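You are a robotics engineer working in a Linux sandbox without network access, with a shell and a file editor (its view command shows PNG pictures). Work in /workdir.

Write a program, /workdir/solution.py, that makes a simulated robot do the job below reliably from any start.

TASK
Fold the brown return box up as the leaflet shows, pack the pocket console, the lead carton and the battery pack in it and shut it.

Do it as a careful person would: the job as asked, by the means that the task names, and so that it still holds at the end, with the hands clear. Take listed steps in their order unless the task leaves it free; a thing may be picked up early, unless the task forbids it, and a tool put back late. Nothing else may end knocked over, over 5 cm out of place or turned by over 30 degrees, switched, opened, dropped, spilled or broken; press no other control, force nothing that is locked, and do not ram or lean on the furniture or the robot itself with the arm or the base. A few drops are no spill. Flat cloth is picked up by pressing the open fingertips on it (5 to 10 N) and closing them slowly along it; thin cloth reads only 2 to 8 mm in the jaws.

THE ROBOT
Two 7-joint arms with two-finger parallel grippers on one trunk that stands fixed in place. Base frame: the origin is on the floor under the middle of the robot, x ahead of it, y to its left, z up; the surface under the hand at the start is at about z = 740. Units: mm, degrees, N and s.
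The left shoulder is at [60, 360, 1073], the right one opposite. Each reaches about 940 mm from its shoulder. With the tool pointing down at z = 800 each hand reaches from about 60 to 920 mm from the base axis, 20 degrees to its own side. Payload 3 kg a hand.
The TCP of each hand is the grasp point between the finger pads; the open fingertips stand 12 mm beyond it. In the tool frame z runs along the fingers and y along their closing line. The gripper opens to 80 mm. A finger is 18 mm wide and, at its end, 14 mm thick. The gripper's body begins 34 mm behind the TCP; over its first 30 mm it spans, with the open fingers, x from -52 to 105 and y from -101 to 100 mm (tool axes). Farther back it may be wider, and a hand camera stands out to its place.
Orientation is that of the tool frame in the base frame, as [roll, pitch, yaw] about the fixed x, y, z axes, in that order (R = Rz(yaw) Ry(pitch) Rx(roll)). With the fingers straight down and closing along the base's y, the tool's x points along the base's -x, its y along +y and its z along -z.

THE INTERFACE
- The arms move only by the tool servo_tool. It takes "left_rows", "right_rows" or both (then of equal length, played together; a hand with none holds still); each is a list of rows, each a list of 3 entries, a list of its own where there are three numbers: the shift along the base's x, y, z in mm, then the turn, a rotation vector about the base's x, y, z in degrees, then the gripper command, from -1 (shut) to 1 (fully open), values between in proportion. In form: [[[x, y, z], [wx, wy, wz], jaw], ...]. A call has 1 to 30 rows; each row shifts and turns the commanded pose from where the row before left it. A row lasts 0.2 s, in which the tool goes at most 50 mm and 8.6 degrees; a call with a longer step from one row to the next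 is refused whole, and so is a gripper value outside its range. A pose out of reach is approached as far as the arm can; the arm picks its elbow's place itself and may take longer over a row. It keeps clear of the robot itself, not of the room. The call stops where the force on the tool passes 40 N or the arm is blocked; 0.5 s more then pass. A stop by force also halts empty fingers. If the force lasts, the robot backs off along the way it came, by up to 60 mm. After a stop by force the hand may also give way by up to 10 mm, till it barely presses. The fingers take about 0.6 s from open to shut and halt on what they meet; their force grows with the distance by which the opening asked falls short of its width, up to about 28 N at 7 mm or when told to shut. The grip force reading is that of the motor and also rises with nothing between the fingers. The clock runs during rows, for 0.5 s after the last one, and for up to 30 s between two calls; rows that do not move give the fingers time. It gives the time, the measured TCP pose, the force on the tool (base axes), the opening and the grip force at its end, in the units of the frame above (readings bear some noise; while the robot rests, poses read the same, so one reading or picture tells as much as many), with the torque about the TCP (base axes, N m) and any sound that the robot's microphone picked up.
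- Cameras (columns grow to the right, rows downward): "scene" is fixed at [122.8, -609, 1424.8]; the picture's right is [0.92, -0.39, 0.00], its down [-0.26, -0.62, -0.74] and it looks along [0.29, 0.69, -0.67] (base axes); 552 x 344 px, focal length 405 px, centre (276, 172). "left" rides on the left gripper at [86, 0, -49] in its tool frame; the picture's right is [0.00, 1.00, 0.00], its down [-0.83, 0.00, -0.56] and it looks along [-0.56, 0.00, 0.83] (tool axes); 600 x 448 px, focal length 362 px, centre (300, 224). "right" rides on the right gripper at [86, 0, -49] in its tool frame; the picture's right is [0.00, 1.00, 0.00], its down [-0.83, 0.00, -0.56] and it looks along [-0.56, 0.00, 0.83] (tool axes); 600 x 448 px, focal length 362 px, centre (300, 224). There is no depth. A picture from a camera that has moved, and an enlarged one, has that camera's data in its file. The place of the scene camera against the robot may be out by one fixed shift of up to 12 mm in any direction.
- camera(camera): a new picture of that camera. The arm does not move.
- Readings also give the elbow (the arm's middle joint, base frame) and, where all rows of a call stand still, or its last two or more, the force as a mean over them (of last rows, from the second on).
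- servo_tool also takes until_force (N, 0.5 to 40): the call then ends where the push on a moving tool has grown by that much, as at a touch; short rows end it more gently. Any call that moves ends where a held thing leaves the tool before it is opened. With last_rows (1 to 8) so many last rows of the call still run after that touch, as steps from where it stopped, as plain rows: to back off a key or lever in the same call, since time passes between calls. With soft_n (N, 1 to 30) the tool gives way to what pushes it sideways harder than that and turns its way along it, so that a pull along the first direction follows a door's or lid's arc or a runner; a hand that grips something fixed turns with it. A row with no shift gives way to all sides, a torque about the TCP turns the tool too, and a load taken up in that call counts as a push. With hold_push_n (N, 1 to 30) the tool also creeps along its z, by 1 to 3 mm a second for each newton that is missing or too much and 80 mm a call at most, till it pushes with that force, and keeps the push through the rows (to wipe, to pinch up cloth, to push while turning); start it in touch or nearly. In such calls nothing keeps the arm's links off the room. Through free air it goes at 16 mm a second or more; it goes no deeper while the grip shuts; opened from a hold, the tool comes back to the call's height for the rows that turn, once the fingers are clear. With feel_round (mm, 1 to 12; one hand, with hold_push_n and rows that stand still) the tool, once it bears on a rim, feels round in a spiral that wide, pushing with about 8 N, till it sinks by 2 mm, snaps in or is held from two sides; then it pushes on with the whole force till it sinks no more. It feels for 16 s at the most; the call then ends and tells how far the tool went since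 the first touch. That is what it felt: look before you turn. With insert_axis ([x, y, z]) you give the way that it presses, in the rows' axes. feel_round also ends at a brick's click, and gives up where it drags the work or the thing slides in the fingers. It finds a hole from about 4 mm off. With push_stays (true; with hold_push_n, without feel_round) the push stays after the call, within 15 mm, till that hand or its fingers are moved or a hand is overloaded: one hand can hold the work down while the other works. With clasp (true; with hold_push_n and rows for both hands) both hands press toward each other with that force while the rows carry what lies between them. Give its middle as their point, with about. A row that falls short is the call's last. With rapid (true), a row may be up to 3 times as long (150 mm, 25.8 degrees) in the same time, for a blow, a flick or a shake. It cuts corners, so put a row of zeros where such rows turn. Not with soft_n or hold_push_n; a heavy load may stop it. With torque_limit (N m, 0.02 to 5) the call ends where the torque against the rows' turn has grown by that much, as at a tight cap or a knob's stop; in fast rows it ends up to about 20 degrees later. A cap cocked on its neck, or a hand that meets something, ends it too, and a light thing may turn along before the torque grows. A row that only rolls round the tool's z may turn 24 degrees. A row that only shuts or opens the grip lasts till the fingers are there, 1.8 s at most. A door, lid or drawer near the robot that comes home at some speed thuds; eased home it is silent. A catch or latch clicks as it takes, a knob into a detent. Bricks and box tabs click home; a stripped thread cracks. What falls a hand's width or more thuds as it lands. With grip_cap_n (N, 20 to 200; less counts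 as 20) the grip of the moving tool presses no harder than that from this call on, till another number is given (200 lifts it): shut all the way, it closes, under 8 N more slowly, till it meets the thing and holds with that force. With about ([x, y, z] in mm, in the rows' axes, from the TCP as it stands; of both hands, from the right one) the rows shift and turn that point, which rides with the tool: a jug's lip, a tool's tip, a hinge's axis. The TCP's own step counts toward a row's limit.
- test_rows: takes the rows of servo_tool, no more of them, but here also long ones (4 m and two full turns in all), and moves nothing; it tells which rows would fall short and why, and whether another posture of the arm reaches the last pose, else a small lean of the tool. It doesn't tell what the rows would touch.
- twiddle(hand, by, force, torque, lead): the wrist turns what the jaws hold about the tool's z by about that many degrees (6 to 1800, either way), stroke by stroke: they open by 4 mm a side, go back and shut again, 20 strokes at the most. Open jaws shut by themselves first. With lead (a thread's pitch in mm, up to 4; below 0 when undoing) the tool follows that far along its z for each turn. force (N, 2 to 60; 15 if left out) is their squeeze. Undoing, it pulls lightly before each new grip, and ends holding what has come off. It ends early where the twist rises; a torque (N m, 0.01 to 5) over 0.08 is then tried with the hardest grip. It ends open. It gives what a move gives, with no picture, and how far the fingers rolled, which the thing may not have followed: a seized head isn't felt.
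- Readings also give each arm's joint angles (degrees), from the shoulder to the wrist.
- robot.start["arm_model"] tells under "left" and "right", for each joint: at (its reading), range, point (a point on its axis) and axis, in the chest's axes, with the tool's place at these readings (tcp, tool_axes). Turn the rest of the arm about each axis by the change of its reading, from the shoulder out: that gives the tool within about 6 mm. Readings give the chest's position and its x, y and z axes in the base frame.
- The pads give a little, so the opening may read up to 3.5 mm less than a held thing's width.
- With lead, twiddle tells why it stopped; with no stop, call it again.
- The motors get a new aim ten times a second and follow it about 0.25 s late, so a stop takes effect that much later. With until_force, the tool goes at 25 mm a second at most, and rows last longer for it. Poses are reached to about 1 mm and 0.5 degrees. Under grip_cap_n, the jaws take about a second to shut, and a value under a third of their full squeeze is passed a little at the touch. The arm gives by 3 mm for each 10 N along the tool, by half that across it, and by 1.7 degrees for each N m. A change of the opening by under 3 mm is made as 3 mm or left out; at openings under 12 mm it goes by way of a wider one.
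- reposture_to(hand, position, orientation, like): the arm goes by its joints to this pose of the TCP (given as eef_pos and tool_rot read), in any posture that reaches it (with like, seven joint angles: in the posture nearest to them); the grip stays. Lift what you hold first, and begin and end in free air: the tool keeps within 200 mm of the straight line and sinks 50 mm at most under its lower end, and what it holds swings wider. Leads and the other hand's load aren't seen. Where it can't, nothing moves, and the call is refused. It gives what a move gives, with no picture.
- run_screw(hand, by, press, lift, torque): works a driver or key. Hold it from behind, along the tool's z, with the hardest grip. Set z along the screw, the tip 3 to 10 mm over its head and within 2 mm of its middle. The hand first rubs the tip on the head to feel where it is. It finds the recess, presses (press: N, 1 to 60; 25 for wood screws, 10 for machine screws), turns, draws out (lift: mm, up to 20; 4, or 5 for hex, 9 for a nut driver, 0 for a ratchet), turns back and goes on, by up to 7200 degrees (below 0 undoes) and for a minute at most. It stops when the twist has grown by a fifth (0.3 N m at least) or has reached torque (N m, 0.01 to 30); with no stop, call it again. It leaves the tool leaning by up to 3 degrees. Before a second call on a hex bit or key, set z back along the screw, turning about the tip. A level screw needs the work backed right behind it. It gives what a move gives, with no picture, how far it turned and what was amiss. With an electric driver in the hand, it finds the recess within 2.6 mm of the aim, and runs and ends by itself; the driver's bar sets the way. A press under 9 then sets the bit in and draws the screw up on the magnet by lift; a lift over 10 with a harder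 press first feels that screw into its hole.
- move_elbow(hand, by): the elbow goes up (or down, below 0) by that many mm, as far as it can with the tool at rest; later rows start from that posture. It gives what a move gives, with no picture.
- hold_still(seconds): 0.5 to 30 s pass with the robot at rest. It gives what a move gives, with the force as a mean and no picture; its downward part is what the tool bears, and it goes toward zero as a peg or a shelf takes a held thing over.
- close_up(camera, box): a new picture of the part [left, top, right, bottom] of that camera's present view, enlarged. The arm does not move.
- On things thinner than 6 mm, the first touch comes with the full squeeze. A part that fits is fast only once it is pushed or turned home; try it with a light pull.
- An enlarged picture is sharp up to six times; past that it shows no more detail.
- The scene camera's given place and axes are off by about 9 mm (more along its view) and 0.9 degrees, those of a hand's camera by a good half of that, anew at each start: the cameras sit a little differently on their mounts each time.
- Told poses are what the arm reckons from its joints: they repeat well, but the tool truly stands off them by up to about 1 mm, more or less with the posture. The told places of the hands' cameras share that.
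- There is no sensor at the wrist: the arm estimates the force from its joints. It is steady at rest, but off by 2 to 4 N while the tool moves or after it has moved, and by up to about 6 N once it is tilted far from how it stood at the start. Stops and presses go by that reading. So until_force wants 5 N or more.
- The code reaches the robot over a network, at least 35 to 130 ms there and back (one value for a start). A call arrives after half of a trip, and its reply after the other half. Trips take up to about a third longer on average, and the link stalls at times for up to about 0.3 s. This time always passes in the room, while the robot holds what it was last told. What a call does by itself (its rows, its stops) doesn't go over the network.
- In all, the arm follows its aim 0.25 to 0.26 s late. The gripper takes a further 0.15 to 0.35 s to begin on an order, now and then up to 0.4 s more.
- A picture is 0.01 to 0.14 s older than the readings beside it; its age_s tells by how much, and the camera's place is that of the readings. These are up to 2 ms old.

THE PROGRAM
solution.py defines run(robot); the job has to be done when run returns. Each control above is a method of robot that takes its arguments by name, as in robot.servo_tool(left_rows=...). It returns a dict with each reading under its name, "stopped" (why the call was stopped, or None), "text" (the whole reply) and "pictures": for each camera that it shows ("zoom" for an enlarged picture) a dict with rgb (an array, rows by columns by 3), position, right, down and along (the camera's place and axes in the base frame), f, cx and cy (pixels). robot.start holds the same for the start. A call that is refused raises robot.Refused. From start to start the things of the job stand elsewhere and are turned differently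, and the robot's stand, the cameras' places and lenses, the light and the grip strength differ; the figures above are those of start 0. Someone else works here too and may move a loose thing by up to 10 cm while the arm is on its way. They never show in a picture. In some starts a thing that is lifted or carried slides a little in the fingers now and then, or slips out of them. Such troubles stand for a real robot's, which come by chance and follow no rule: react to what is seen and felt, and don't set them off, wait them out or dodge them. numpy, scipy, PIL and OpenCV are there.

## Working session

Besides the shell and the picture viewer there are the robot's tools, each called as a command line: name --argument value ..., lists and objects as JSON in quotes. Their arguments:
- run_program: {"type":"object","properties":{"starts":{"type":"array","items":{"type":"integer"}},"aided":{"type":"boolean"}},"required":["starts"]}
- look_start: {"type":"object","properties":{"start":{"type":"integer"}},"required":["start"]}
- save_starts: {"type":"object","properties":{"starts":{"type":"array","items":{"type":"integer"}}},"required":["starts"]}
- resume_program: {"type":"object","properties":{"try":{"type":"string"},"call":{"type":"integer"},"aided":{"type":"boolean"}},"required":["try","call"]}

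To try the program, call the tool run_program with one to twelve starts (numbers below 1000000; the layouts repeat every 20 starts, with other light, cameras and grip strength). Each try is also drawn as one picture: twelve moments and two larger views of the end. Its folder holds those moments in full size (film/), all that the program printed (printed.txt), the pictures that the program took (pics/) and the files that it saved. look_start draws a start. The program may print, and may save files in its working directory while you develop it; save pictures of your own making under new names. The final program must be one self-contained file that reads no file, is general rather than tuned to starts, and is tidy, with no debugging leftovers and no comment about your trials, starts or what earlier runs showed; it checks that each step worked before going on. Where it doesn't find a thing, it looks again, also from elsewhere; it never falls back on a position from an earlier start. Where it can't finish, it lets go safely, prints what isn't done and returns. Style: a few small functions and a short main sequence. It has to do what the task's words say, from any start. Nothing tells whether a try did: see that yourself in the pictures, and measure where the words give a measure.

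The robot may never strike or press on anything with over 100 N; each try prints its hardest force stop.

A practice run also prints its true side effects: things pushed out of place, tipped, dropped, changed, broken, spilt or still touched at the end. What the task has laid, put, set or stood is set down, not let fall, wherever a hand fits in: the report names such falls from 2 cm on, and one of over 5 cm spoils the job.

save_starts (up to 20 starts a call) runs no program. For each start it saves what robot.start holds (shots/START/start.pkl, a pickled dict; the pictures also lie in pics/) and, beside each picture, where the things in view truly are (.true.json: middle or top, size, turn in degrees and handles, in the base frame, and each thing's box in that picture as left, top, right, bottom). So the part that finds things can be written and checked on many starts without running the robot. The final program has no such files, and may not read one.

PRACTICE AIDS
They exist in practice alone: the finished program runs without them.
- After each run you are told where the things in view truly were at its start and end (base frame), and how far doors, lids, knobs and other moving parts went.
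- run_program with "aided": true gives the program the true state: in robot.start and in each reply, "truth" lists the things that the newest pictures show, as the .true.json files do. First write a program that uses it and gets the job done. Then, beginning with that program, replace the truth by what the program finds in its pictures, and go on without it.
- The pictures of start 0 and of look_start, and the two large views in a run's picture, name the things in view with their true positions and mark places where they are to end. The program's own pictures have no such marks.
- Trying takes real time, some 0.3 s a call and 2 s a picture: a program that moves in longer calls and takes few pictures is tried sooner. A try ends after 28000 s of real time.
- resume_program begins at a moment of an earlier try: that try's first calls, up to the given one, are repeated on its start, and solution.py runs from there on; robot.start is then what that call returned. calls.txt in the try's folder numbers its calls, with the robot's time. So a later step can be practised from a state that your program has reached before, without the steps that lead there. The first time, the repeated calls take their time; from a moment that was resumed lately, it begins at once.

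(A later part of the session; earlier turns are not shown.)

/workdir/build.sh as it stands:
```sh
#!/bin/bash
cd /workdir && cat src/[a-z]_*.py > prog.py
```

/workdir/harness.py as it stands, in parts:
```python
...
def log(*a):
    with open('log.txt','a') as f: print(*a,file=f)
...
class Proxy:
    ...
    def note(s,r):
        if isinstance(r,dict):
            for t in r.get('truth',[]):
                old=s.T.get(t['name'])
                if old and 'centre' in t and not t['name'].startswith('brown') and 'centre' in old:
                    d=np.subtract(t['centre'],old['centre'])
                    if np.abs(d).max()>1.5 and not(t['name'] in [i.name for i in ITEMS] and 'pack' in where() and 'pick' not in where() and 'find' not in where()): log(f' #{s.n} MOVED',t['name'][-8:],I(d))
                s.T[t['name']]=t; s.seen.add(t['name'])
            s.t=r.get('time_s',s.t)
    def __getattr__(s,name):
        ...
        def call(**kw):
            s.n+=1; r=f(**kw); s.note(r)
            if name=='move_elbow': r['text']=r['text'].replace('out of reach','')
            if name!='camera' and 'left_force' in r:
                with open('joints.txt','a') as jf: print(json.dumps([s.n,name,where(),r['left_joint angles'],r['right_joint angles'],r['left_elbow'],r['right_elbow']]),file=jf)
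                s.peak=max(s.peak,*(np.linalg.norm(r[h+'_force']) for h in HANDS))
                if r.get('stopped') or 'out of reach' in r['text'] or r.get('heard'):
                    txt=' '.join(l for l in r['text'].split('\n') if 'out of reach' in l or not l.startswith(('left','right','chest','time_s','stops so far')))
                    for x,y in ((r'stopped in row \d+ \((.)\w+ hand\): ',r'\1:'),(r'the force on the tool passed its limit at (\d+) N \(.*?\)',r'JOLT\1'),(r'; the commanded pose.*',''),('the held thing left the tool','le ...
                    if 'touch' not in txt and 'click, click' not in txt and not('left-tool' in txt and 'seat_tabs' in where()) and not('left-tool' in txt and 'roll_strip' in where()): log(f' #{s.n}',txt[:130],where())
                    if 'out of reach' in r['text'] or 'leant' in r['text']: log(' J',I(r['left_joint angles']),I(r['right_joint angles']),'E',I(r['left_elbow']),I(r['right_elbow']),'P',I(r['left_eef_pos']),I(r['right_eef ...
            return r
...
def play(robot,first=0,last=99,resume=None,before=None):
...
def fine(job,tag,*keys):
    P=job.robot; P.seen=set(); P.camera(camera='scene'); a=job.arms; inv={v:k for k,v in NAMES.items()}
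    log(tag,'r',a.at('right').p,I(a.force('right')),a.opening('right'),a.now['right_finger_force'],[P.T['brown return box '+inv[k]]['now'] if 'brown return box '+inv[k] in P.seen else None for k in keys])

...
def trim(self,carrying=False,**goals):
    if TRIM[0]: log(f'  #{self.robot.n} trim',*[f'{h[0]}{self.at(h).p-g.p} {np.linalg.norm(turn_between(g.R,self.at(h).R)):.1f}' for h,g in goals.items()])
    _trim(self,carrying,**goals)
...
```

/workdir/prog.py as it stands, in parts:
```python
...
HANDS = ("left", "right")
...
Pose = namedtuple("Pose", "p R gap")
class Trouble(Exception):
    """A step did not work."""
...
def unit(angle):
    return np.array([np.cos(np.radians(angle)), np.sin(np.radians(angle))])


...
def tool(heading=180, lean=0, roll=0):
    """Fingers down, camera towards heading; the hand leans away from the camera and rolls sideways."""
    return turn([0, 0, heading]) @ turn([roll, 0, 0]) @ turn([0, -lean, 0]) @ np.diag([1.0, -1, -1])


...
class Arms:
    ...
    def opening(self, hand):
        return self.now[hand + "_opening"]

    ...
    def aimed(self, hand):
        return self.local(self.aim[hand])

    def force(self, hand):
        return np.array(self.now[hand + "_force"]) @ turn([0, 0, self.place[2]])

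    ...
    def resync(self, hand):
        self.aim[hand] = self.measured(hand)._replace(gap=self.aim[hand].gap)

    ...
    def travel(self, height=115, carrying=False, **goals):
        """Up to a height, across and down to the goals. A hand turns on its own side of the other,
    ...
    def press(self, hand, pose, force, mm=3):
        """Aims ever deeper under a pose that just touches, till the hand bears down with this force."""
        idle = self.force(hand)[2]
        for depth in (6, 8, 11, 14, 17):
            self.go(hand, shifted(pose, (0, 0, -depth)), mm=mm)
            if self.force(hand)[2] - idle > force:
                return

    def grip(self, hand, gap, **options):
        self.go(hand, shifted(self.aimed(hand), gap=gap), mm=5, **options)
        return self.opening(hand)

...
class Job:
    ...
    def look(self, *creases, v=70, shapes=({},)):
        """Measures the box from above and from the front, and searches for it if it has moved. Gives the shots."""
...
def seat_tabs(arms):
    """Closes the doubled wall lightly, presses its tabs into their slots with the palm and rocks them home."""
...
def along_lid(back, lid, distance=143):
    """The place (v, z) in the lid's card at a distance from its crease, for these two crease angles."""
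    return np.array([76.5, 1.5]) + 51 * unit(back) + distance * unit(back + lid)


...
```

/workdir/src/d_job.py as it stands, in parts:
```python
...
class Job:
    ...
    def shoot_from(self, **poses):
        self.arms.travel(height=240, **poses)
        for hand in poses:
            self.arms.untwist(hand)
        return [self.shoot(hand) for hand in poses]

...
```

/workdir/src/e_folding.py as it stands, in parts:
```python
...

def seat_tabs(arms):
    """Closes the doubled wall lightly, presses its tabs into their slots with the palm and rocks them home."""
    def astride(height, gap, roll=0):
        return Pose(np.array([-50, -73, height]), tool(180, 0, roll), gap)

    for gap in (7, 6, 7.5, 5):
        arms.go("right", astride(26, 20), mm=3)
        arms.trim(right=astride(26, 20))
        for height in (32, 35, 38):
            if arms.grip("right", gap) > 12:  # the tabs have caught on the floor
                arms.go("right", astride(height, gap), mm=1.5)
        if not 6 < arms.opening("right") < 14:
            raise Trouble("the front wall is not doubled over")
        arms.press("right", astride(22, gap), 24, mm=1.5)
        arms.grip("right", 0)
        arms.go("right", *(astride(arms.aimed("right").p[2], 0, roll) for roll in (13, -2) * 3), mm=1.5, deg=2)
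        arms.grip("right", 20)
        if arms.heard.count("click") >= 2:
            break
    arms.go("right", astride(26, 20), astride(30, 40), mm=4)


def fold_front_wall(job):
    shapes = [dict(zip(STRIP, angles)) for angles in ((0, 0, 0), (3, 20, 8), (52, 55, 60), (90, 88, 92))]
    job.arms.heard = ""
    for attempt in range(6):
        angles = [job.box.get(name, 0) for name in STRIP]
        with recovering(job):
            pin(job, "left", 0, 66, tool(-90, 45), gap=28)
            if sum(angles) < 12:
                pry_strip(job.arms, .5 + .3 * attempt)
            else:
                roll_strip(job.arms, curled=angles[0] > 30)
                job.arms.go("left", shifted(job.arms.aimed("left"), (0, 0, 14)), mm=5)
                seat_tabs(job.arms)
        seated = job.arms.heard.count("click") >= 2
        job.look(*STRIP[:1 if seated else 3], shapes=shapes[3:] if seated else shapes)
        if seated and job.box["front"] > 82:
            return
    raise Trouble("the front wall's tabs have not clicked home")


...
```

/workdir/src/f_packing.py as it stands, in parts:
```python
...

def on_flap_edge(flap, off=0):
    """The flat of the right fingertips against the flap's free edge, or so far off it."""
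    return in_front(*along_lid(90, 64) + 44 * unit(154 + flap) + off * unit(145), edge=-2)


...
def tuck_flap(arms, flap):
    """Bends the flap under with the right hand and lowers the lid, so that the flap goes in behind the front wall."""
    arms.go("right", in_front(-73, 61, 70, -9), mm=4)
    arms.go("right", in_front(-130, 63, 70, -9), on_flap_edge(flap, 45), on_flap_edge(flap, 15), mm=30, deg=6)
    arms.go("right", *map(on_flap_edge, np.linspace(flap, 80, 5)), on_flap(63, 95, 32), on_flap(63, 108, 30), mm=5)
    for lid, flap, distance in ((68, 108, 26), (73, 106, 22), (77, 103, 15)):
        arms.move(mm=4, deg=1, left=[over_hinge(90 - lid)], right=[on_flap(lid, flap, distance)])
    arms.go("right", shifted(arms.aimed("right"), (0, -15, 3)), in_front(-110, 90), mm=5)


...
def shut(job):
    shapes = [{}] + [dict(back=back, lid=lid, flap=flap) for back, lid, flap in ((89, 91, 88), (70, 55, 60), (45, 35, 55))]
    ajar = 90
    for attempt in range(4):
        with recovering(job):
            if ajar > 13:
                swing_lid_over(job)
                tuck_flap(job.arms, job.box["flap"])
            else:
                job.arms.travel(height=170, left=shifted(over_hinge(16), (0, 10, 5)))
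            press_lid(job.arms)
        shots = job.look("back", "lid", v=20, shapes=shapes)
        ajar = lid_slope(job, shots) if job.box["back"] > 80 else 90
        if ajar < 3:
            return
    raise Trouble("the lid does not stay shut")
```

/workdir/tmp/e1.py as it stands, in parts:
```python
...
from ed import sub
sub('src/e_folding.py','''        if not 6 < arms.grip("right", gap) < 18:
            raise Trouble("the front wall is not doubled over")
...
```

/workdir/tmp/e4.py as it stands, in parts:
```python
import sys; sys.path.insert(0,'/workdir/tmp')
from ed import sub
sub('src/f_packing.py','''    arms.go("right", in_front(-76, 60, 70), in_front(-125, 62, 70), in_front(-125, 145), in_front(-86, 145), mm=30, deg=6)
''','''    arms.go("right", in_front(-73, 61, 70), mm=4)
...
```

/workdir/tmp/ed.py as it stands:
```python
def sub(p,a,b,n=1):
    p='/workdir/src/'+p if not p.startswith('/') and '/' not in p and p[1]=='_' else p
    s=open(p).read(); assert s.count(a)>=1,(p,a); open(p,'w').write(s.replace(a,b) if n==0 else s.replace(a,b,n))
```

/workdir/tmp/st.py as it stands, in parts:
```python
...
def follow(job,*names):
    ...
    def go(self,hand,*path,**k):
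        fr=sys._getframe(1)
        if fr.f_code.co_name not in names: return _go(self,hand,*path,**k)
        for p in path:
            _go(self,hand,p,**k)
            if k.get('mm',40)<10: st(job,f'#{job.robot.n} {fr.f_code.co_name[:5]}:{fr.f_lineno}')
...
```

resume_program --try "095_start12" --call 453 --aided true

```text
start 12: the program ran to its end; ended at 983 s after 44 calls; force stops 0; side effects: none; picture: runs/101_start12/film.png
truly, at the start (base frame, mm): brown return box middle [489.0, 133.0, 741.0], turned 21.0 degrees; pocket console middle [513.0, -263.0, 757.0], turned 64.0 degrees; brown return box inside top [489.0, 135.0, 743.0], turned 21.0 degrees; lead carton middle [435.0, -219.0, 758.0], turned 57.0 degrees; battery pack middle [361.0, -177.0, 756.0], turned 67.0 degrees; red power lead middle [577.0, -524.0, 743.0]; yellow cloth middle [749.0, -313.0, 766.0], its own corners [[750.0, -331.0, 741.0], [741.0, -208.0, 741.0], [727.0, -393.0, 755.0], [770.0, -427.0, 741.0]], 20% lying open; red power plug middle [690.0, -500.0, 746.0], turned -90.0 degrees; brown return box right side middle [603.0, 177.0, 741.0], turned to 0.0 degrees (shut 90.0, open 0.0); brown return box right front ear middle [640.0, 81.0, 741.0], turned to -0.0 degrees (shut 90.0, open 0.0); box leaflet middle [798.0, 67.0, 873.0], turned -110.0 degrees; brown return box front wall middle [526.0, 38.0, 741.0], turned to -0.0 degrees (shut 90.0, open 0.0); red power plug middle [690.0, -548.0, 746.0], turned -90.0 degrees; brown return box wall top middle [536.0, 11.0, 741.0], turned to -0.0 degrees (shut 90.0, open 0.0); brown return box right back ear middle [567.0, 272.0, 741.0], turned to 0.0 degrees (shut 90.0, open 0.0); order board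 middle [444.0, -224.0, 744.0], turned 61.0 degrees
truly, at the end (base frame, mm): brown return box middle [460.0, 167.0, 741.0], turned 5.0 degrees; pocket console middle [425.0, 167.0, 752.0], turned 95.0 degrees; brown return box inside top [460.0, 169.0, 743.0], turned 5.0 degrees; lead carton middle [497.0, 203.0, 753.0], turned 5.0 degrees; battery pack middle [503.0, 144.0, 751.0], turned 95.0 degrees; brown return box wall top middle [467.0, 94.0, 792.0], turned to 91.7 degrees (shut 90.0, open 0.0); brown return box front wall middle [467.0, 90.0, 767.0], turned to 89.4 degrees (shut 90.0, open 0.0); brown return box inner wall middle [466.0, 98.0, 767.0], turned to 87.5 degrees (shut 90.0, open 0.0); brown return box lid flap middle [466.0, 102.0, 768.0], turned to 86.2 degrees (shut 90.0, open 0.0); brown return box left front ear middle [399.0, 88.0, 767.0], turned to 89.6 degrees (shut 90.0, open 0.0); brown return box lid middle [459.0, 174.0, 791.0], turned to 93.6 degrees (shut 90.0, open 0.0); brown return box back wall middle [453.0, 244.0, 767.0], turned to 87.6 degrees (shut 90.0, open 0.0); brown return box right lid wing middle [551.0, 179.0, 771.0], turned to 90.1 degrees (shut 90.0, open 0.0); brown return box right side middle [556.0, 176.0, 767.0], turned to 89.5 degrees (shut 90.0, open 0.0); brown return box left back ear middle [386.0, 234.0, 767.0], turned to 89.5 degrees (shut 90.0, open 0.0); brown return box right back ear middle [522.0, 246.0, 767.0], turned to 89.5 degrees (shut 90.0, open 0.0)
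truly, parts that move: brown return box right side turns from 90 (shut) to 0 (open) degrees: 0 at the start, 0 to 89.5 on the way, 89.5 at the end; brown return box right front ear turns from 90 (shut) to 0 (open) degrees: -0 at the start, -0 to -0 on the way, -0 at the end; brown return box front wall turns from 90 (shut) to 0 (open) degrees: -0 at the start, -0 to 90.1 on the way, 89.4 at the end; brown return box wall top turns from 90 (shut) to 0 (open) degrees: -0 at the start, -0 to 91.8 on the way, 91.7 at the end; brown return box right back ear turns from 90 (shut) to 0 (open) degrees: 0 at the start, 0 to 90 on the way, 89.5 at the end; brown return box inner wall turns from 90 (shut) to 0 (open) degrees: 90.8 at the start, 87.4 to 90.8 on the way, 87.5 at the end; brown return box left front ear turns from 90 (shut) to 0 (open) degrees: 89.6 at the start, 89.6 to 89.7 on the way, 89.6 at the end; brown return box left lid wing turns from 90 (shut) to 0 (open) degrees: 90.3 at the start, 89.5 to 90.3 on the way, 89.5 at the end
```

```bash
cd /workdir; ./l | grep -v MOVED
```

```text
/workdir/runs/101_start12
#468 tuck_:1113 b90 l62 f39 off-2 tip (-95,111) low (32,-53) (-1,1,0) (-1,2,-0)
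#473 tuck_:1115 b90 l61 f49 off-2 tip (-91,107) low (55,-6) (-1,4,3) (-0,-2,-1)
#475 tuck_:1115 b90 l62 f59 off-2 tip (-89,99) low (55,-3) (-1,4,3) (-1,-2,-0)
#477 tuck_:1115 b90 l62 f67 off-2 tip (-85,92) low (55,-1) (-0,3,2) (1,-1,-0)
#479 tuck_:1115 b90 l62 f77 off-2 tip (-80,86) low (55,1) (-1,3,2) (-0,-0,-1)
#481 tuck_:1115 b90 l62 f87 off-2 tip (-74,82) low (55,3) (-1,4,2) (-0,-2,-1)
#483 tuck_:1115 b88 l65 f94 off-2 tip (-68,77) low (50,6) (-1,5,1) (-1,-2,0)
#485 tuck_:1115 b87 l66 f104 off-2 tip (-60,74) low (47,9) (-1,6,1) (0,-3,-1)
#490 tuck_:1118 b87 l80 f93 off-4 tip (-71,42) low (32,21) (0,2,-1) (0,1,-1)
#492 tuck_:1118 b86 l80 f93 off-4 tip (-71,42) low (20,54) (1,2,-1) (1,2,-1)
end b88 l94 f86 off-4 tip (-70,6) low (-24,53) (0,-0,-1) (1,1,-1)
== 10 end at call 497
```

```bash
cd /workdir; cat > tmp/e5.py <<'E'
import sys; sys.path.insert(0,'/workdir/tmp')
from ed import sub
sub('src/f_packing.py','''def on_flap_edge(flap, off=0):''','''def on_flap_edge(lid, flap, off=0):''')
sub('src/f_packing.py','''along_lid(90, 64) + 44 * unit(154 + flap) + off * unit(145), edge=-2)''','''along_lid(90, lid) + 44 * unit(90 + lid + flap) + off * unit(145), edge=-2)''')
sub('src/f_packing.py','''on_flap_edge(flap, 45), on_flap_edge(flap, 15), mm=30, deg=6)
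    arms.go("right", *map(on_flap_edge, np.linspace(flap, 80, 5)), on_flap''','''on_flap_edge(62, flap, 45), on_flap_edge(62, flap, 15), mm=30, deg=6)
    arms.go("right", *(on_flap_edge(*stage) for stage in np.linspace((62, flap), (64, 80), 5)), on_flap''')
sub('src/f_packing.py','''((89, 91, 88), (70, 55, 60), (45, 35, 55))]''','''((89, 91, 88), (52, 52, 30))]''')
E
python3 tmp/e5.py; ./build.sh
cat > solution.py <<'E'
import sys; sys.path[:0]=['/workdir','/workdir/tmp']
from st import *
def before(job):
    for h in HANDS: job.arms.resync(h)
    job.look("back","lid",v=20,shapes=[{},dict(back=89,lid=91,flap=88),dict(back=52,lid=52,flap=30)])
    log({k:round(job.box[k]) for k in ('back','lid','flap')})
    follow(job,'swing_lid_over','tuck_flap')
def run(robot): play(robot,10,11,resume='095_start12',before=before)
E
```

```text
(no output)
```

resume_program --try "095_start12" --call 481 --aided true

```text
start 12: the program ran to its end; ended at 1061 s after 48 calls; force stops 0; side effects: none; picture: runs/102_start12/film.png
truly, at the start (base frame, mm): brown return box middle [489.0, 133.0, 741.0], turned 21.0 degrees; pocket console middle [513.0, -263.0, 757.0], turned 64.0 degrees; brown return box inside top [489.0, 135.0, 743.0], turned 21.0 degrees; lead carton middle [435.0, -219.0, 758.0], turned 57.0 degrees; battery pack middle [361.0, -177.0, 756.0], turned 67.0 degrees; red power lead middle [577.0, -524.0, 743.0]; yellow cloth middle [749.0, -313.0, 766.0], its own corners [[750.0, -331.0, 741.0], [741.0, -208.0, 741.0], [727.0, -393.0, 755.0], [770.0, -427.0, 741.0]], 20% lying open; red power plug middle [690.0, -500.0, 746.0], turned -90.0 degrees; brown return box right side middle [603.0, 177.0, 741.0], turned to 0.0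 degrees (shut 90.0, open 0.0); brown return box right front ear middle [640.0, 81.0, 741.0], turned to -0.0 degrees (shut 90.0, open 0.0); box leaflet middle [798.0, 67.0, 873.0], turned -110.0 degrees; brown return box front wall middle [526.0, 38.0, 741.0], turned to -0.0 degrees (shut 90.0, open 0.0); red power plug middle [690.0, -548.0, 746.0], turned -90.0 degrees; brown return box wall top middle [536.0, 11.0, 741.0], turned to -0.0 degrees (shut 90.0, open 0.0); brown return box right back ear middle [567.0, 272.0, 741.0], turned to 0.0 degrees (shut 90.0, open 0.0); order board middle [444.0, -224.0, 744.0], turned 61.0 degrees
truly, at the end (base frame, mm): brown return box middle [460.0, 166.0, 741.0], turned 5.0 degrees; brown return box inside top [459.0, 168.0, 743.0], turned 5.0 degrees; brown return box wall top middle [465.0, 93.0, 792.0], turned to 93.4 degrees (shut 90.0, open 0.0); brown return box lid middle [459.0, 173.0, 790.0], turned to 94.5 degrees (shut 90.0, open 0.0); brown return box front wall middle [466.0, 89.0, 767.0], turned to 89.5 degrees (shut 90.0, open 0.0); brown return box inner wall middle [465.0, 97.0, 767.0], turned to 85.8 degrees (shut 90.0, open 0.0); brown return box lid flap middle [465.0, 101.0, 766.0], turned to 85.2 degrees (shut 90.0, open 0.0); brown return box back wall middle [453.0, 243.0, 767.0], turned to 87.7 degrees (shut 90.0, open 0.0); brown return box left lid wing middle [367.0, 163.0, 770.0], turned to 88.6 degrees (shut 90.0, open 0.0); brown return box right lid wing middle [550.0, 178.0, 770.0], turned to 91.8 degrees (shut 90.0, open 0.0); brown return box left side middle [363.0, 158.0, 767.0], turned to 89.6 degrees (shut 90.0, open 0.0); brown return box right side middle [555.0, 174.0, 767.0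], turned to 91.5 degrees (shut 90.0, open 0.0); order board middle [444.0, -224.0, 744.0], turned 61.0 degrees; box leaflet middle [798.0, 67.0, 873.0], turned -110.0 degrees
truly, parts that move: brown return box right side turns from 90 (shut) to 0 (open) degrees: 0 at the start, 0 to 91.5 on the way, 91.5 at the end; brown return box right front ear turns from 90 (shut) to 0 (open) degrees: -0 at the start, -0 to -0 on the way, -0 at the end; brown return box front wall turns from 90 (shut) to 0 (open) degrees: -0 at the start, -0 to 90.5 on the way, 89.5 at the end; brown return box wall top turns from 90 (shut) to 0 (open) degrees: -0 at the start, -0 to 93.4 on the way, 93.4 at the end; brown return box right back ear turns from 90 (shut) to 0 (open) degrees: 0 at the start, 0 to 89.7 on the way, 89.5 at the end; brown return box lid flap turns from 90 (shut) to 0 (open) degrees: 63.8 at the start, 10.6 to 103.6 on the way, 85.2 at the end; brown return box lid turns from 90 (shut) to 0 (open) degrees: 82.6 at the start, 50.4 to 94.5 on the way, 94.5 at the end; brown return box back wall turns from 90 (shut) to 0 (open) degrees: 87.8 at the start, 50.3 to 90.5 on the way, 87.7 at the end
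```

```bash
cd /workdir; ./l | grep -v MOVED | head -24
```

```text
/workdir/runs/102_start12
#458 (461,169,4) ns=89 fs=89 front=89 top=91 inner=88(92) back=51 lid=50 nw=90 fw=90 flap=29
{'back': 51, 'lid': 50, 'flap': 30}
== 10 shut the lid from call 458
#472 swing:1104 b51 l52 f29 off0 tip (45,213) low (4,-194) (-0,2,-1) (-2,4,21)
#473 swing:1105 b51 l52 f29 off0 tip (45,213) low (4,-194) (-0,2,-1) (-2,4,21)
#475 swing:1106 b53 l53 f29 off0 tip (36,211) low (8,-188) (-0,1,-0) (-1,3,21)
#477 swing:1107 b90 l64 f29 off0 tip (-95,114) low (22,-63) (-1,4,-1) (-1,3,20)
#479 tuck_:1113 b88 l66 f29 off-2 tip (-95,114) low (24,-55) (-0,3,-0) (-0,2,-2)
#481 tuck_:1114 b87 l67 f29 off-3 tip (-95,114) low (59,7) (-1,1,-1) (0,2,0)
#483 tuck_:1115 b84 l69 f104 off-4 tip (-60,72) low (46,9) (-2,3,-2) (-1,-3,-0)
#485 tuck_:1117 b85 l73 f103 off-3 tip (-61,62) low (42,10) (0,4,-0) (1,-2,-0)
#487 tuck_:1117 b86 l77 f101 off-3 tip (-64,50) low (38,11) (0,4,1) (0,-2,0)
#489 tuck_:1117 b86 l81 f93 off-2 tip (-69,41) low (32,9) (1,6,1) (0,-1,0)
#491 tuck_:1118 b86 l81 f93 off-3 tip (-70,41) low (19,55) (-0,3,-0) (-0,3,-1)
#501 err[ 3.6  0.5 -0.6] fs=92 top=93(88) inner=86(92) back=88 lid=94(110) flap=85
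== 11 end at call 501
```

```bash
cd /workdir; cat > solution.py <<'E'
import sys; sys.path.insert(0,'/workdir')
from harness import *
def probe(job):
    a=job.arms
    for h in HANDS: a.resync(h)
    a.aim['right']=a.aim['right']._replace(gap=20); a.aim['left']=a.aim['left']._replace(gap=28)
    b=job.robot.T['brown return box']; log('place',a.place,b['centre'],b['yaw'])
    K=('front','top','inner')
    for m in ('go','grip'):
        def wrap(f,m=m):
            def g(self,*x,**k):
                r=f(self,*x,**k); fr=sys._getframe(1)
                if fr.f_code.co_name in('seat_tabs','press'): fine(job,f'{fr.f_code.co_name[:4]}:{fr.f_lineno} aim{self.aimed("right").p[2]:.0f} {len(self.heard)}',*K)
                return r
            return g
        setattr(Arms,m,wrap(getattr(Arms,m)))
    seat_tabs(a)
def run(robot): play(robot,4,4,resume='095_start11',before=probe)
E
```

```text
(no output)
```

resume_program --try "095_start11" --call 203 --aided true

```text
start 11: the program ran to its end; ended at 432 s after 26 calls; force stops 0; side effects: none; picture: runs/103_start11/film.png
truly, at the start (base frame, mm): brown return box middle [543.0, 212.0, 741.0], turned 24.0 degrees; pocket console middle [570.0, -139.0, 757.0], turned -114.0 degrees; brown return box inside top [542.0, 213.0, 743.0], turned 24.0 degrees; lead carton middle [650.0, -180.0, 758.0], turned -121.0 degrees; battery pack middle [726.0, -218.0, 756.0], turned -111.0 degrees; order board middle [641.0, -175.0, 744.0], turned -117.0 degrees; brown return box back wall middle [502.0, 305.0, 741.0], turned to -0.0 degrees (shut 90.0, open 0.0); brown return box right back ear middle [614.0, 354.0, 741.0], turned to 0.0 degrees (shut 90.0, open 0.0); brown return box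 right side middle [655.0, 261.0, 741.0], turned to -0.0 degrees (shut 90.0, open 0.0); brown return box lid middle [463.0, 394.0, 741.0], turned to -0.0 degrees (shut 90.0, open 0.0); brown return box right lid wing middle [564.0, 442.0, 741.0], turned to 0.0 degrees (shut 90.0, open 0.0); brown return box left back ear middle [390.0, 256.0, 741.0], turned to 0.0 degrees (shut 90.0, open 0.0); brown return box left side middle [431.0, 163.0, 741.0], turned to 0.0 degrees (shut 90.0, open 0.0); brown return box front wall middle [584.0, 118.0, 741.0], turned to -0.0 degrees (shut 90.0, open 0.0); brown return box right front ear middle [696.0, 167.0, 741.0], turned to -0.0 degrees (shut 90.0, open 0.0); brown return box left lid wing middle [360.0, 352.0, 741.0], turned to 0.0 degrees (shut 90.0, open 0.0)
truly, at the end (base frame, mm): brown return box middle [550.0, 218.0, 742.0], turned -3.0 degrees; pocket console middle [570.0, -139.0, 757.0], turned -114.0 degrees; brown return box inside top [550.0, 219.0, 743.0], turned -3.0 degrees; lead carton middle [650.0, -180.0, 758.0], turned -121.0 degrees; battery pack middle [726.0, -218.0, 756.0], turned -111.0 degrees; brown return box left front ear middle [479.0, 147.0, 768.0], turned to 89.6 degrees (shut 90.0, open 0.0); brown return box back wall middle [554.0, 320.0, 742.0], turned to -0.1 degrees (shut 90.0, open 0.0); brown return box front wall middle [546.0, 141.0, 767.0], turned to 89.6 degrees (shut 90.0, open 0.0); brown return box inner wall middle [546.0, 148.0, 769.0], turned to 101.1 degrees (shut 90.0, open 0.0); brown return box wall top middle [546.0, 144.0, 793.0], turned to 78.0 degrees (shut 90.0, open 0.0); brown return box right back ear middle [622.0, 291.0, 768.0], turned to 82.2 degrees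 (shut 90.0, open 0.0); brown return box left back ear middle [484.0, 298.0, 768.0], turned to 82.0 degrees (shut 90.0, open 0.0); brown return box left side middle [453.0, 222.0, 767.0], turned to 88.8 degrees (shut 90.0, open 0.0); brown return box right side middle [647.0, 213.0, 767.0], turned to 88.8 degrees (shut 90.0, open 0.0); brown return box right front ear middle [614.0, 141.0, 768.0], turned to 89.6 degrees (shut 90.0, open 0.0); brown return box lid middle [559.0, 417.0, 741.0], turned to 0.1 degrees (shut 90.0, open 0.0)
truly, parts that move: brown return box back wall turns from 90 (shut) to 0 (open) degrees: -0 at the start, -2 to 0.3 on the way, -0.1 at the end; brown return box right back ear turns from 90 (shut) to 0 (open) degrees: 0 at the start, -55.4 to 144.8 on the way, 82.2 at the end; brown return box right side turns from 90 (shut) to 0 (open) degrees: -0 at the start, -0 to 154 on the way, 88.8 at the end; brown return box lid turns from 90 (shut) to 0 (open) degrees: -0 at the start, -0.2 to 1.9 on the way, 0.1 at the end; brown return box right lid wing turns from 90 (shut) to 0 (open) degrees: 0 at the start, 0 to 0.5 on the way, 0.5 at the end; brown return box left back ear turns from 90 (shut) to 0 (open) degrees: 0 at the start, -22 to 144.7 on the way, 82 at the end; brown return box left side turns from 90 (shut) to 0 (open) degrees: 0 at the start, 0 to 145.7 on the way, 88.8 at the end; brown return box front wall turns from 90 (shut) to 0 (open) degrees: -0 at the start, -0.3 to 90.3 on the way, 89.6 at the end
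```

```bash
cd /workdir; ./l | grep -v MOVED | head -34
```

```text
/workdir/runs/103_start11
place [545.9 215.5  -2.9] [551.0, 214.0, 742.0] -3.0
seat:859 aim26 0 r [-49.9 -73.2  25.9] (-0,-0,1) 19.6 2.3 [89.1, 62.5, 103.6]
seat:862 aim26 0 r [-49.9 -73.4  25.7] (-1,0,0) 9.1 15.4 [90.2, 65.3, 114.5]
seat:862 aim26 0 r [-49.9 -73.4  25.7] (-1,0,-0) 9.1 15.4 [90.2, 65.3, 114.6]
seat:862 aim26 0 r [-49.8 -73.4  25.7] (-1,0,-0) 9.1 15.3 [90.2, 65.2, 114.6]
pres:285 aim16 0 r [-49.  -72.3  25.5] (-4,-5,18) 9.1 15.5 [90.2, 65.2, 114.6]
pres:285 aim14 0 r [-48.7 -71.9  23.6] (-4,-5,18) 9.1 15.2 [90.2, 65.2, 114.6]
pres:285 aim11 0 r [-48.5 -71.7  22.1] (-4,-3,20) 9.1 15.8 [90.2, 65.6, 114.3]
pres:285 aim8 0 r [-48.5 -71.6  22. ] (-6,-6,27) 9.1 15.9 [90.2, 65.9, 114.0]
seat:867 aim8 0 r [-48.3 -71.5  21.9] (-6,-6,26) 8.9 43.3 [90.3, 67.3, 112.7]
seat:868 aim8 12 r [-47.4 -71.1  20.9] (-4,-3,23) 9.3 42.7 [89.7, 78.7, 101.7]
seat:869 aim8 12 r [-47.3 -71.2  20.8] (0,0,-1) 20.1 0.2 [89.6, 77.9, 101.1]
seat:872 aim30 12 r [-50.4 -73.2  29.9] (0,1,-2) 40.3 0.1 [89.6, 78.0, 101.1]
== 4 end at call 191
```

```bash
cd /workdir; cat > solution.py <<'E'
import sys; sys.path.insert(0,'/workdir')
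from harness import *
def probe(job):
    a=job.arms
    for h in HANDS: a.resync(h)
    a.aim['right']=a.aim['right']._replace(gap=20); a.aim['left']=a.aim['left']._replace(gap=28)
    K=('front','top','inner')
    def astride(height, gap, roll=0): return Pose(np.array([-50, -73, height]), tool(180, 0, roll), gap)
    seat_tabs(a); fine(job,'seated',*K)
    a.go('right',astride(26,20),mm=3); a.trim(right=astride(26,20))
    for z in (18,16,14,12,10,8):
        a.go('right',astride(z,20),mm=1.5); fine(job,f'palm{z}',*K)
        if a.force('right')[2]>30: break
    for k in range(3):
        a.go('right',*(astride(z,20,r) for r in (6,-4)),mm=1.5,deg=2); fine(job,'rock open',*K)
    a.grip('right',0)
    for k in range(3):
        a.go('right',*(astride(z+2,0,r) for r in (13,-2)),mm=1.5,deg=2); fine(job,'rock shut',*K)
    a.grip('right',20); a.go('right',astride(26,20)); fine(job,'end',*K)
def run(robot): play(robot,4,4,resume='095_start11',before=probe)
E
```

```text
(no output)
```

resume_program --try "095_start11" --call 203 --aided true

```text
start 11: the program ran to its end; ended at 463 s after 44 calls; force stops 0; side effects: none; picture: runs/104_start11/film.png
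truly, at the start (base frame, mm): brown return box middle [543.0, 212.0, 741.0], turned 24.0 degrees; pocket console middle [570.0, -139.0, 757.0], turned -114.0 degrees; brown return box inside top [542.0, 213.0, 743.0], turned 24.0 degrees; lead carton middle [650.0, -180.0, 758.0], turned -121.0 degrees; battery pack middle [726.0, -218.0, 756.0], turned -111.0 degrees; order board middle [641.0, -175.0, 744.0], turned -117.0 degrees; brown return box back wall middle [502.0, 305.0, 741.0], turned to -0.0 degrees (shut 90.0, open 0.0); brown return box right back ear middle [614.0, 354.0, 741.0], turned to 0.0 degrees (shut 90.0, open 0.0); brown return box right side middle [655.0, 261.0, 741.0], turned to -0.0 degrees (shut 90.0, open 0.0); brown return box lid middle [463.0, 394.0, 741.0], turned to -0.0 degrees (shut 90.0, open 0.0); brown return box right lid wing middle [564.0, 442.0, 741.0], turned to 0.0 degrees (shut 90.0, open 0.0); brown return box left back ear middle [390.0, 256.0, 741.0], turned to 0.0 degrees (shut 90.0, open 0.0); brown return box left side middle [431.0, 163.0, 741.0], turned to 0.0 degrees (shut 90.0, open 0.0); brown return box front wall middle [584.0, 118.0, 741.0], turned to -0.0 degrees (shut 90.0, open 0.0); brown return box right front ear middle [696.0, 167.0, 741.0], turned to -0.0 degrees (shut 90.0, open 0.0); brown return box left lid wing middle [360.0, 352.0, 741.0], turned to 0.0 degrees (shut 90.0, open 0.0)
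truly, at the end (base frame, mm): brown return box middle [550.0, 218.0, 742.0], turned -2.0 degrees; pocket console middle [570.0, -139.0, 757.0], turned -114.0 degrees; brown return box inside top [551.0, 220.0, 743.0], turned -2.0 degrees; lead carton middle [650.0, -180.0, 758.0], turned -121.0 degrees; battery pack middle [726.0, -218.0, 756.0], turned -111.0 degrees; brown return box left front ear middle [480.0, 148.0, 767.0], turned to 89.6 degrees (shut 90.0, open 0.0); brown return box back wall middle [555.0, 320.0, 742.0], turned to -0.3 degrees (shut 90.0, open 0.0); brown return box front wall middle [547.0, 141.0, 767.0], turned to 89.4 degrees (shut 90.0, open 0.0); brown return box inner wall middle [547.0, 149.0, 767.0], turned to 89.2 degrees (shut 90.0, open 0.0); brown return box wall top middle [547.0, 145.0, 793.0], turned to 90.0 degrees (shut 90.0, open 0.0); brown return box left back ear middle [485.0, 301.0, 767.0], turned to 77.3 degrees (shut 90.0, open 0.0); brown return box right back ear middle [622.0, 292.0, 767.0], turned to 81.6 degrees (shut 90.0, open 0.0); brown return box left side middle [454.0, 222.0, 767.0], turned to 89.5 degrees (shut 90.0, open 0.0); brown return box right side middle [647.0, 214.0, 767.0], turned to 89.6 degrees (shut 90.0, open 0.0); brown return box lid middle [559.0, 417.0, 741.0], turned to 0.2 degrees (shut 90.0, open 0.0); brown return box left lid wing middle [448.0, 425.0, 742.0], turned to 0.1 degrees (shut 90.0, open 0.0)
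truly, parts that move: brown return box back wall turns from 90 (shut) to 0 (open) degrees: -0 at the start, -2.2 to -0 on the way, -0.3 at the end; brown return box right back ear turns from 90 (shut) to 0 (open) degrees: 0 at the start, 0 to 83.5 on the way, 81.6 at the end; brown return box right side turns from 90 (shut) to 0 (open) degrees: -0 at the start, -0 to 89.6 on the way, 89.6 at the end; brown return box lid turns from 90 (shut) to 0 (open) degrees: -0 at the start, -1.2 to 0.2 on the way, 0.2 at the end; brown return box right lid wing turns from 90 (shut) to 0 (open) degrees: 0 at the start, 0 to 0 on the way, 0 at the end; brown return box left back ear turns from 90 (shut) to 0 (open) degrees: 0 at the start, 0 to 82.3 on the way, 77.3 at the end; brown return box left side turns from 90 (shut) to 0 (open) degrees: 0 at the start, 0 to 89.5 on the way, 89.5 at the end; brown return box front wall turns from 90 (shut) to 0 (open) degrees: -0 at the start, -0 to 90.6 on the way, 89.4 at the end
```

```bash
cd /workdir; ./l | grep -v MOVED | head -34
```

```text
/workdir/runs/104_start11
seated r [-50.4 -72.9  29.9] (1,-0,-1) 40.3 0.1 [89.6, 77.5, 101.5]
palm18 r [-49.  -73.5  21.1] (-2,-0,6) 20.3 0.0 [89.6, 77.5, 101.5]
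palm16 r [-49.  -72.7  20.9] (-1,-0,8) 20.3 0.0 [90.3, 77.5, 101.5]
palm14 r [-48.9 -72.4  20.8] (-2,-2,12) 20.3 0.1 [90.5, 77.5, 101.5]
palm12 r [-48.8 -72.3  20.8] (-3,-2,16) 20.3 0.0 [90.5, 77.5, 101.5]
palm10 r [-48.8 -72.2  20.4] (-4,-3,20) 20.3 0.1 [90.5, 78.8, 100.3]
palm8 r [-48.8 -71.9  20.1] (-5,-5,23) 20.3 0.0 [90.6, 81.0, 98.1]
rock open r [-48.  -69.4  19.9] (1,4,18) 20.3 0.0 [89.4, 85.5, 93.7]
rock open r [-48.  -69.5  19.8] (-2,1,20) 20.3 0.1 [89.4, 88.0, 91.2]
rock open r [-47.9 -69.9  19.7] (0,4,20) 20.3 0.0 [89.4, 89.1, 90.1]
rock shut r [-47.8 -71.4  19.7] (2,2,16) 9.3 42.9 [89.5, 90.5, 90.1]
rock shut r [-48.1 -71.6  19.5] (0,2,16) 9.3 43.4 [89.5, 91.1, 89.5]
rock shut r [-48.1 -71.7  19.5] (0,-2,19) 9.3 42.9 [89.5, 91.4, 89.2]
end r [-49.7 -73.8  26. ] (-0,-0,-2) 20.3 0.1 [89.4, 90.0, 89.2]
== 4 end at call 209
```

```bash
cd /workdir; python3 - <<'E'
s=open('src/e_folding.py').read()
a=s.index('def seat_tabs('); b=s.index('def fold_front_wall')
s=s[:a]+'''def astride(height, gap, roll=0):
    """The right hand with its fingers on both sides of the front wall."""
    return Pose(np.array([-50, -73, height]), tool(180, 0, roll), gap)


def hover(arms):
    arms.go("right", astride(26, 20), mm=3)
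    arms.trim(right=astride(26, 20))


def press_and_rock(arms, gap, then, rolls):
    """Bears on the wall with the palm, changes the grip and rocks the hand."""
    arms.press("right", astride(22, gap), 24, mm=1.5)
    arms.grip("right", then)
    arms.go("right", *(astride(arms.aimed("right").p[2], then, roll) for roll in rolls * 3), mm=1.5, deg=2)
    arms.grip("right", 20)
    hover(arms)


def seat_tabs(arms):
    """Closes the doubled wall lightly, works its tabs into their slots till they click and presses them home."""
    hover(arms)
    for gap in (7, 6, 7.5, 5):
        for height in (32, 35, 38):
            if arms.grip("right", gap) > 12:  # the tabs have caught on the floor
                arms.go("right", astride(height, gap), mm=1.5)
        if not 6 < arms.opening("right") < 14:
            raise Trouble("the front wall is not doubled over")
        press_and_rock(arms, gap, 0, (13, -2))
        if arms.heard.count("click") >= 2:
            break
    press_and_rock(arms, 20, 20, (6, -4))
    arms.go("right", astride(30, 40), mm=4)


'''+s[b:]
open('src/e_folding.py','w').write(s)
import sys; sys.path.insert(0,'/workdir/tmp')
from ed import sub
sub('src/d_job.py','self.arms.travel(height=240, **poses)','self.arms.travel(height=240 if "back" in self.box else 130, **poses)')
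E
./build.sh; sed -i "s/'seat_tabs' in where())/'seat_tabs' in where())/" harness.py; cat > solution.py <<'E'
import sys; sys.path.insert(0,'/workdir')
from harness import *
def run(robot): play(robot)
E
sed -i "s/if np.abs(d).max()>1.5 and not/if np.abs(d).max()>3.5 and 'plug' not in t['name'] and not/" harness.py
```

```text
(no output)
```

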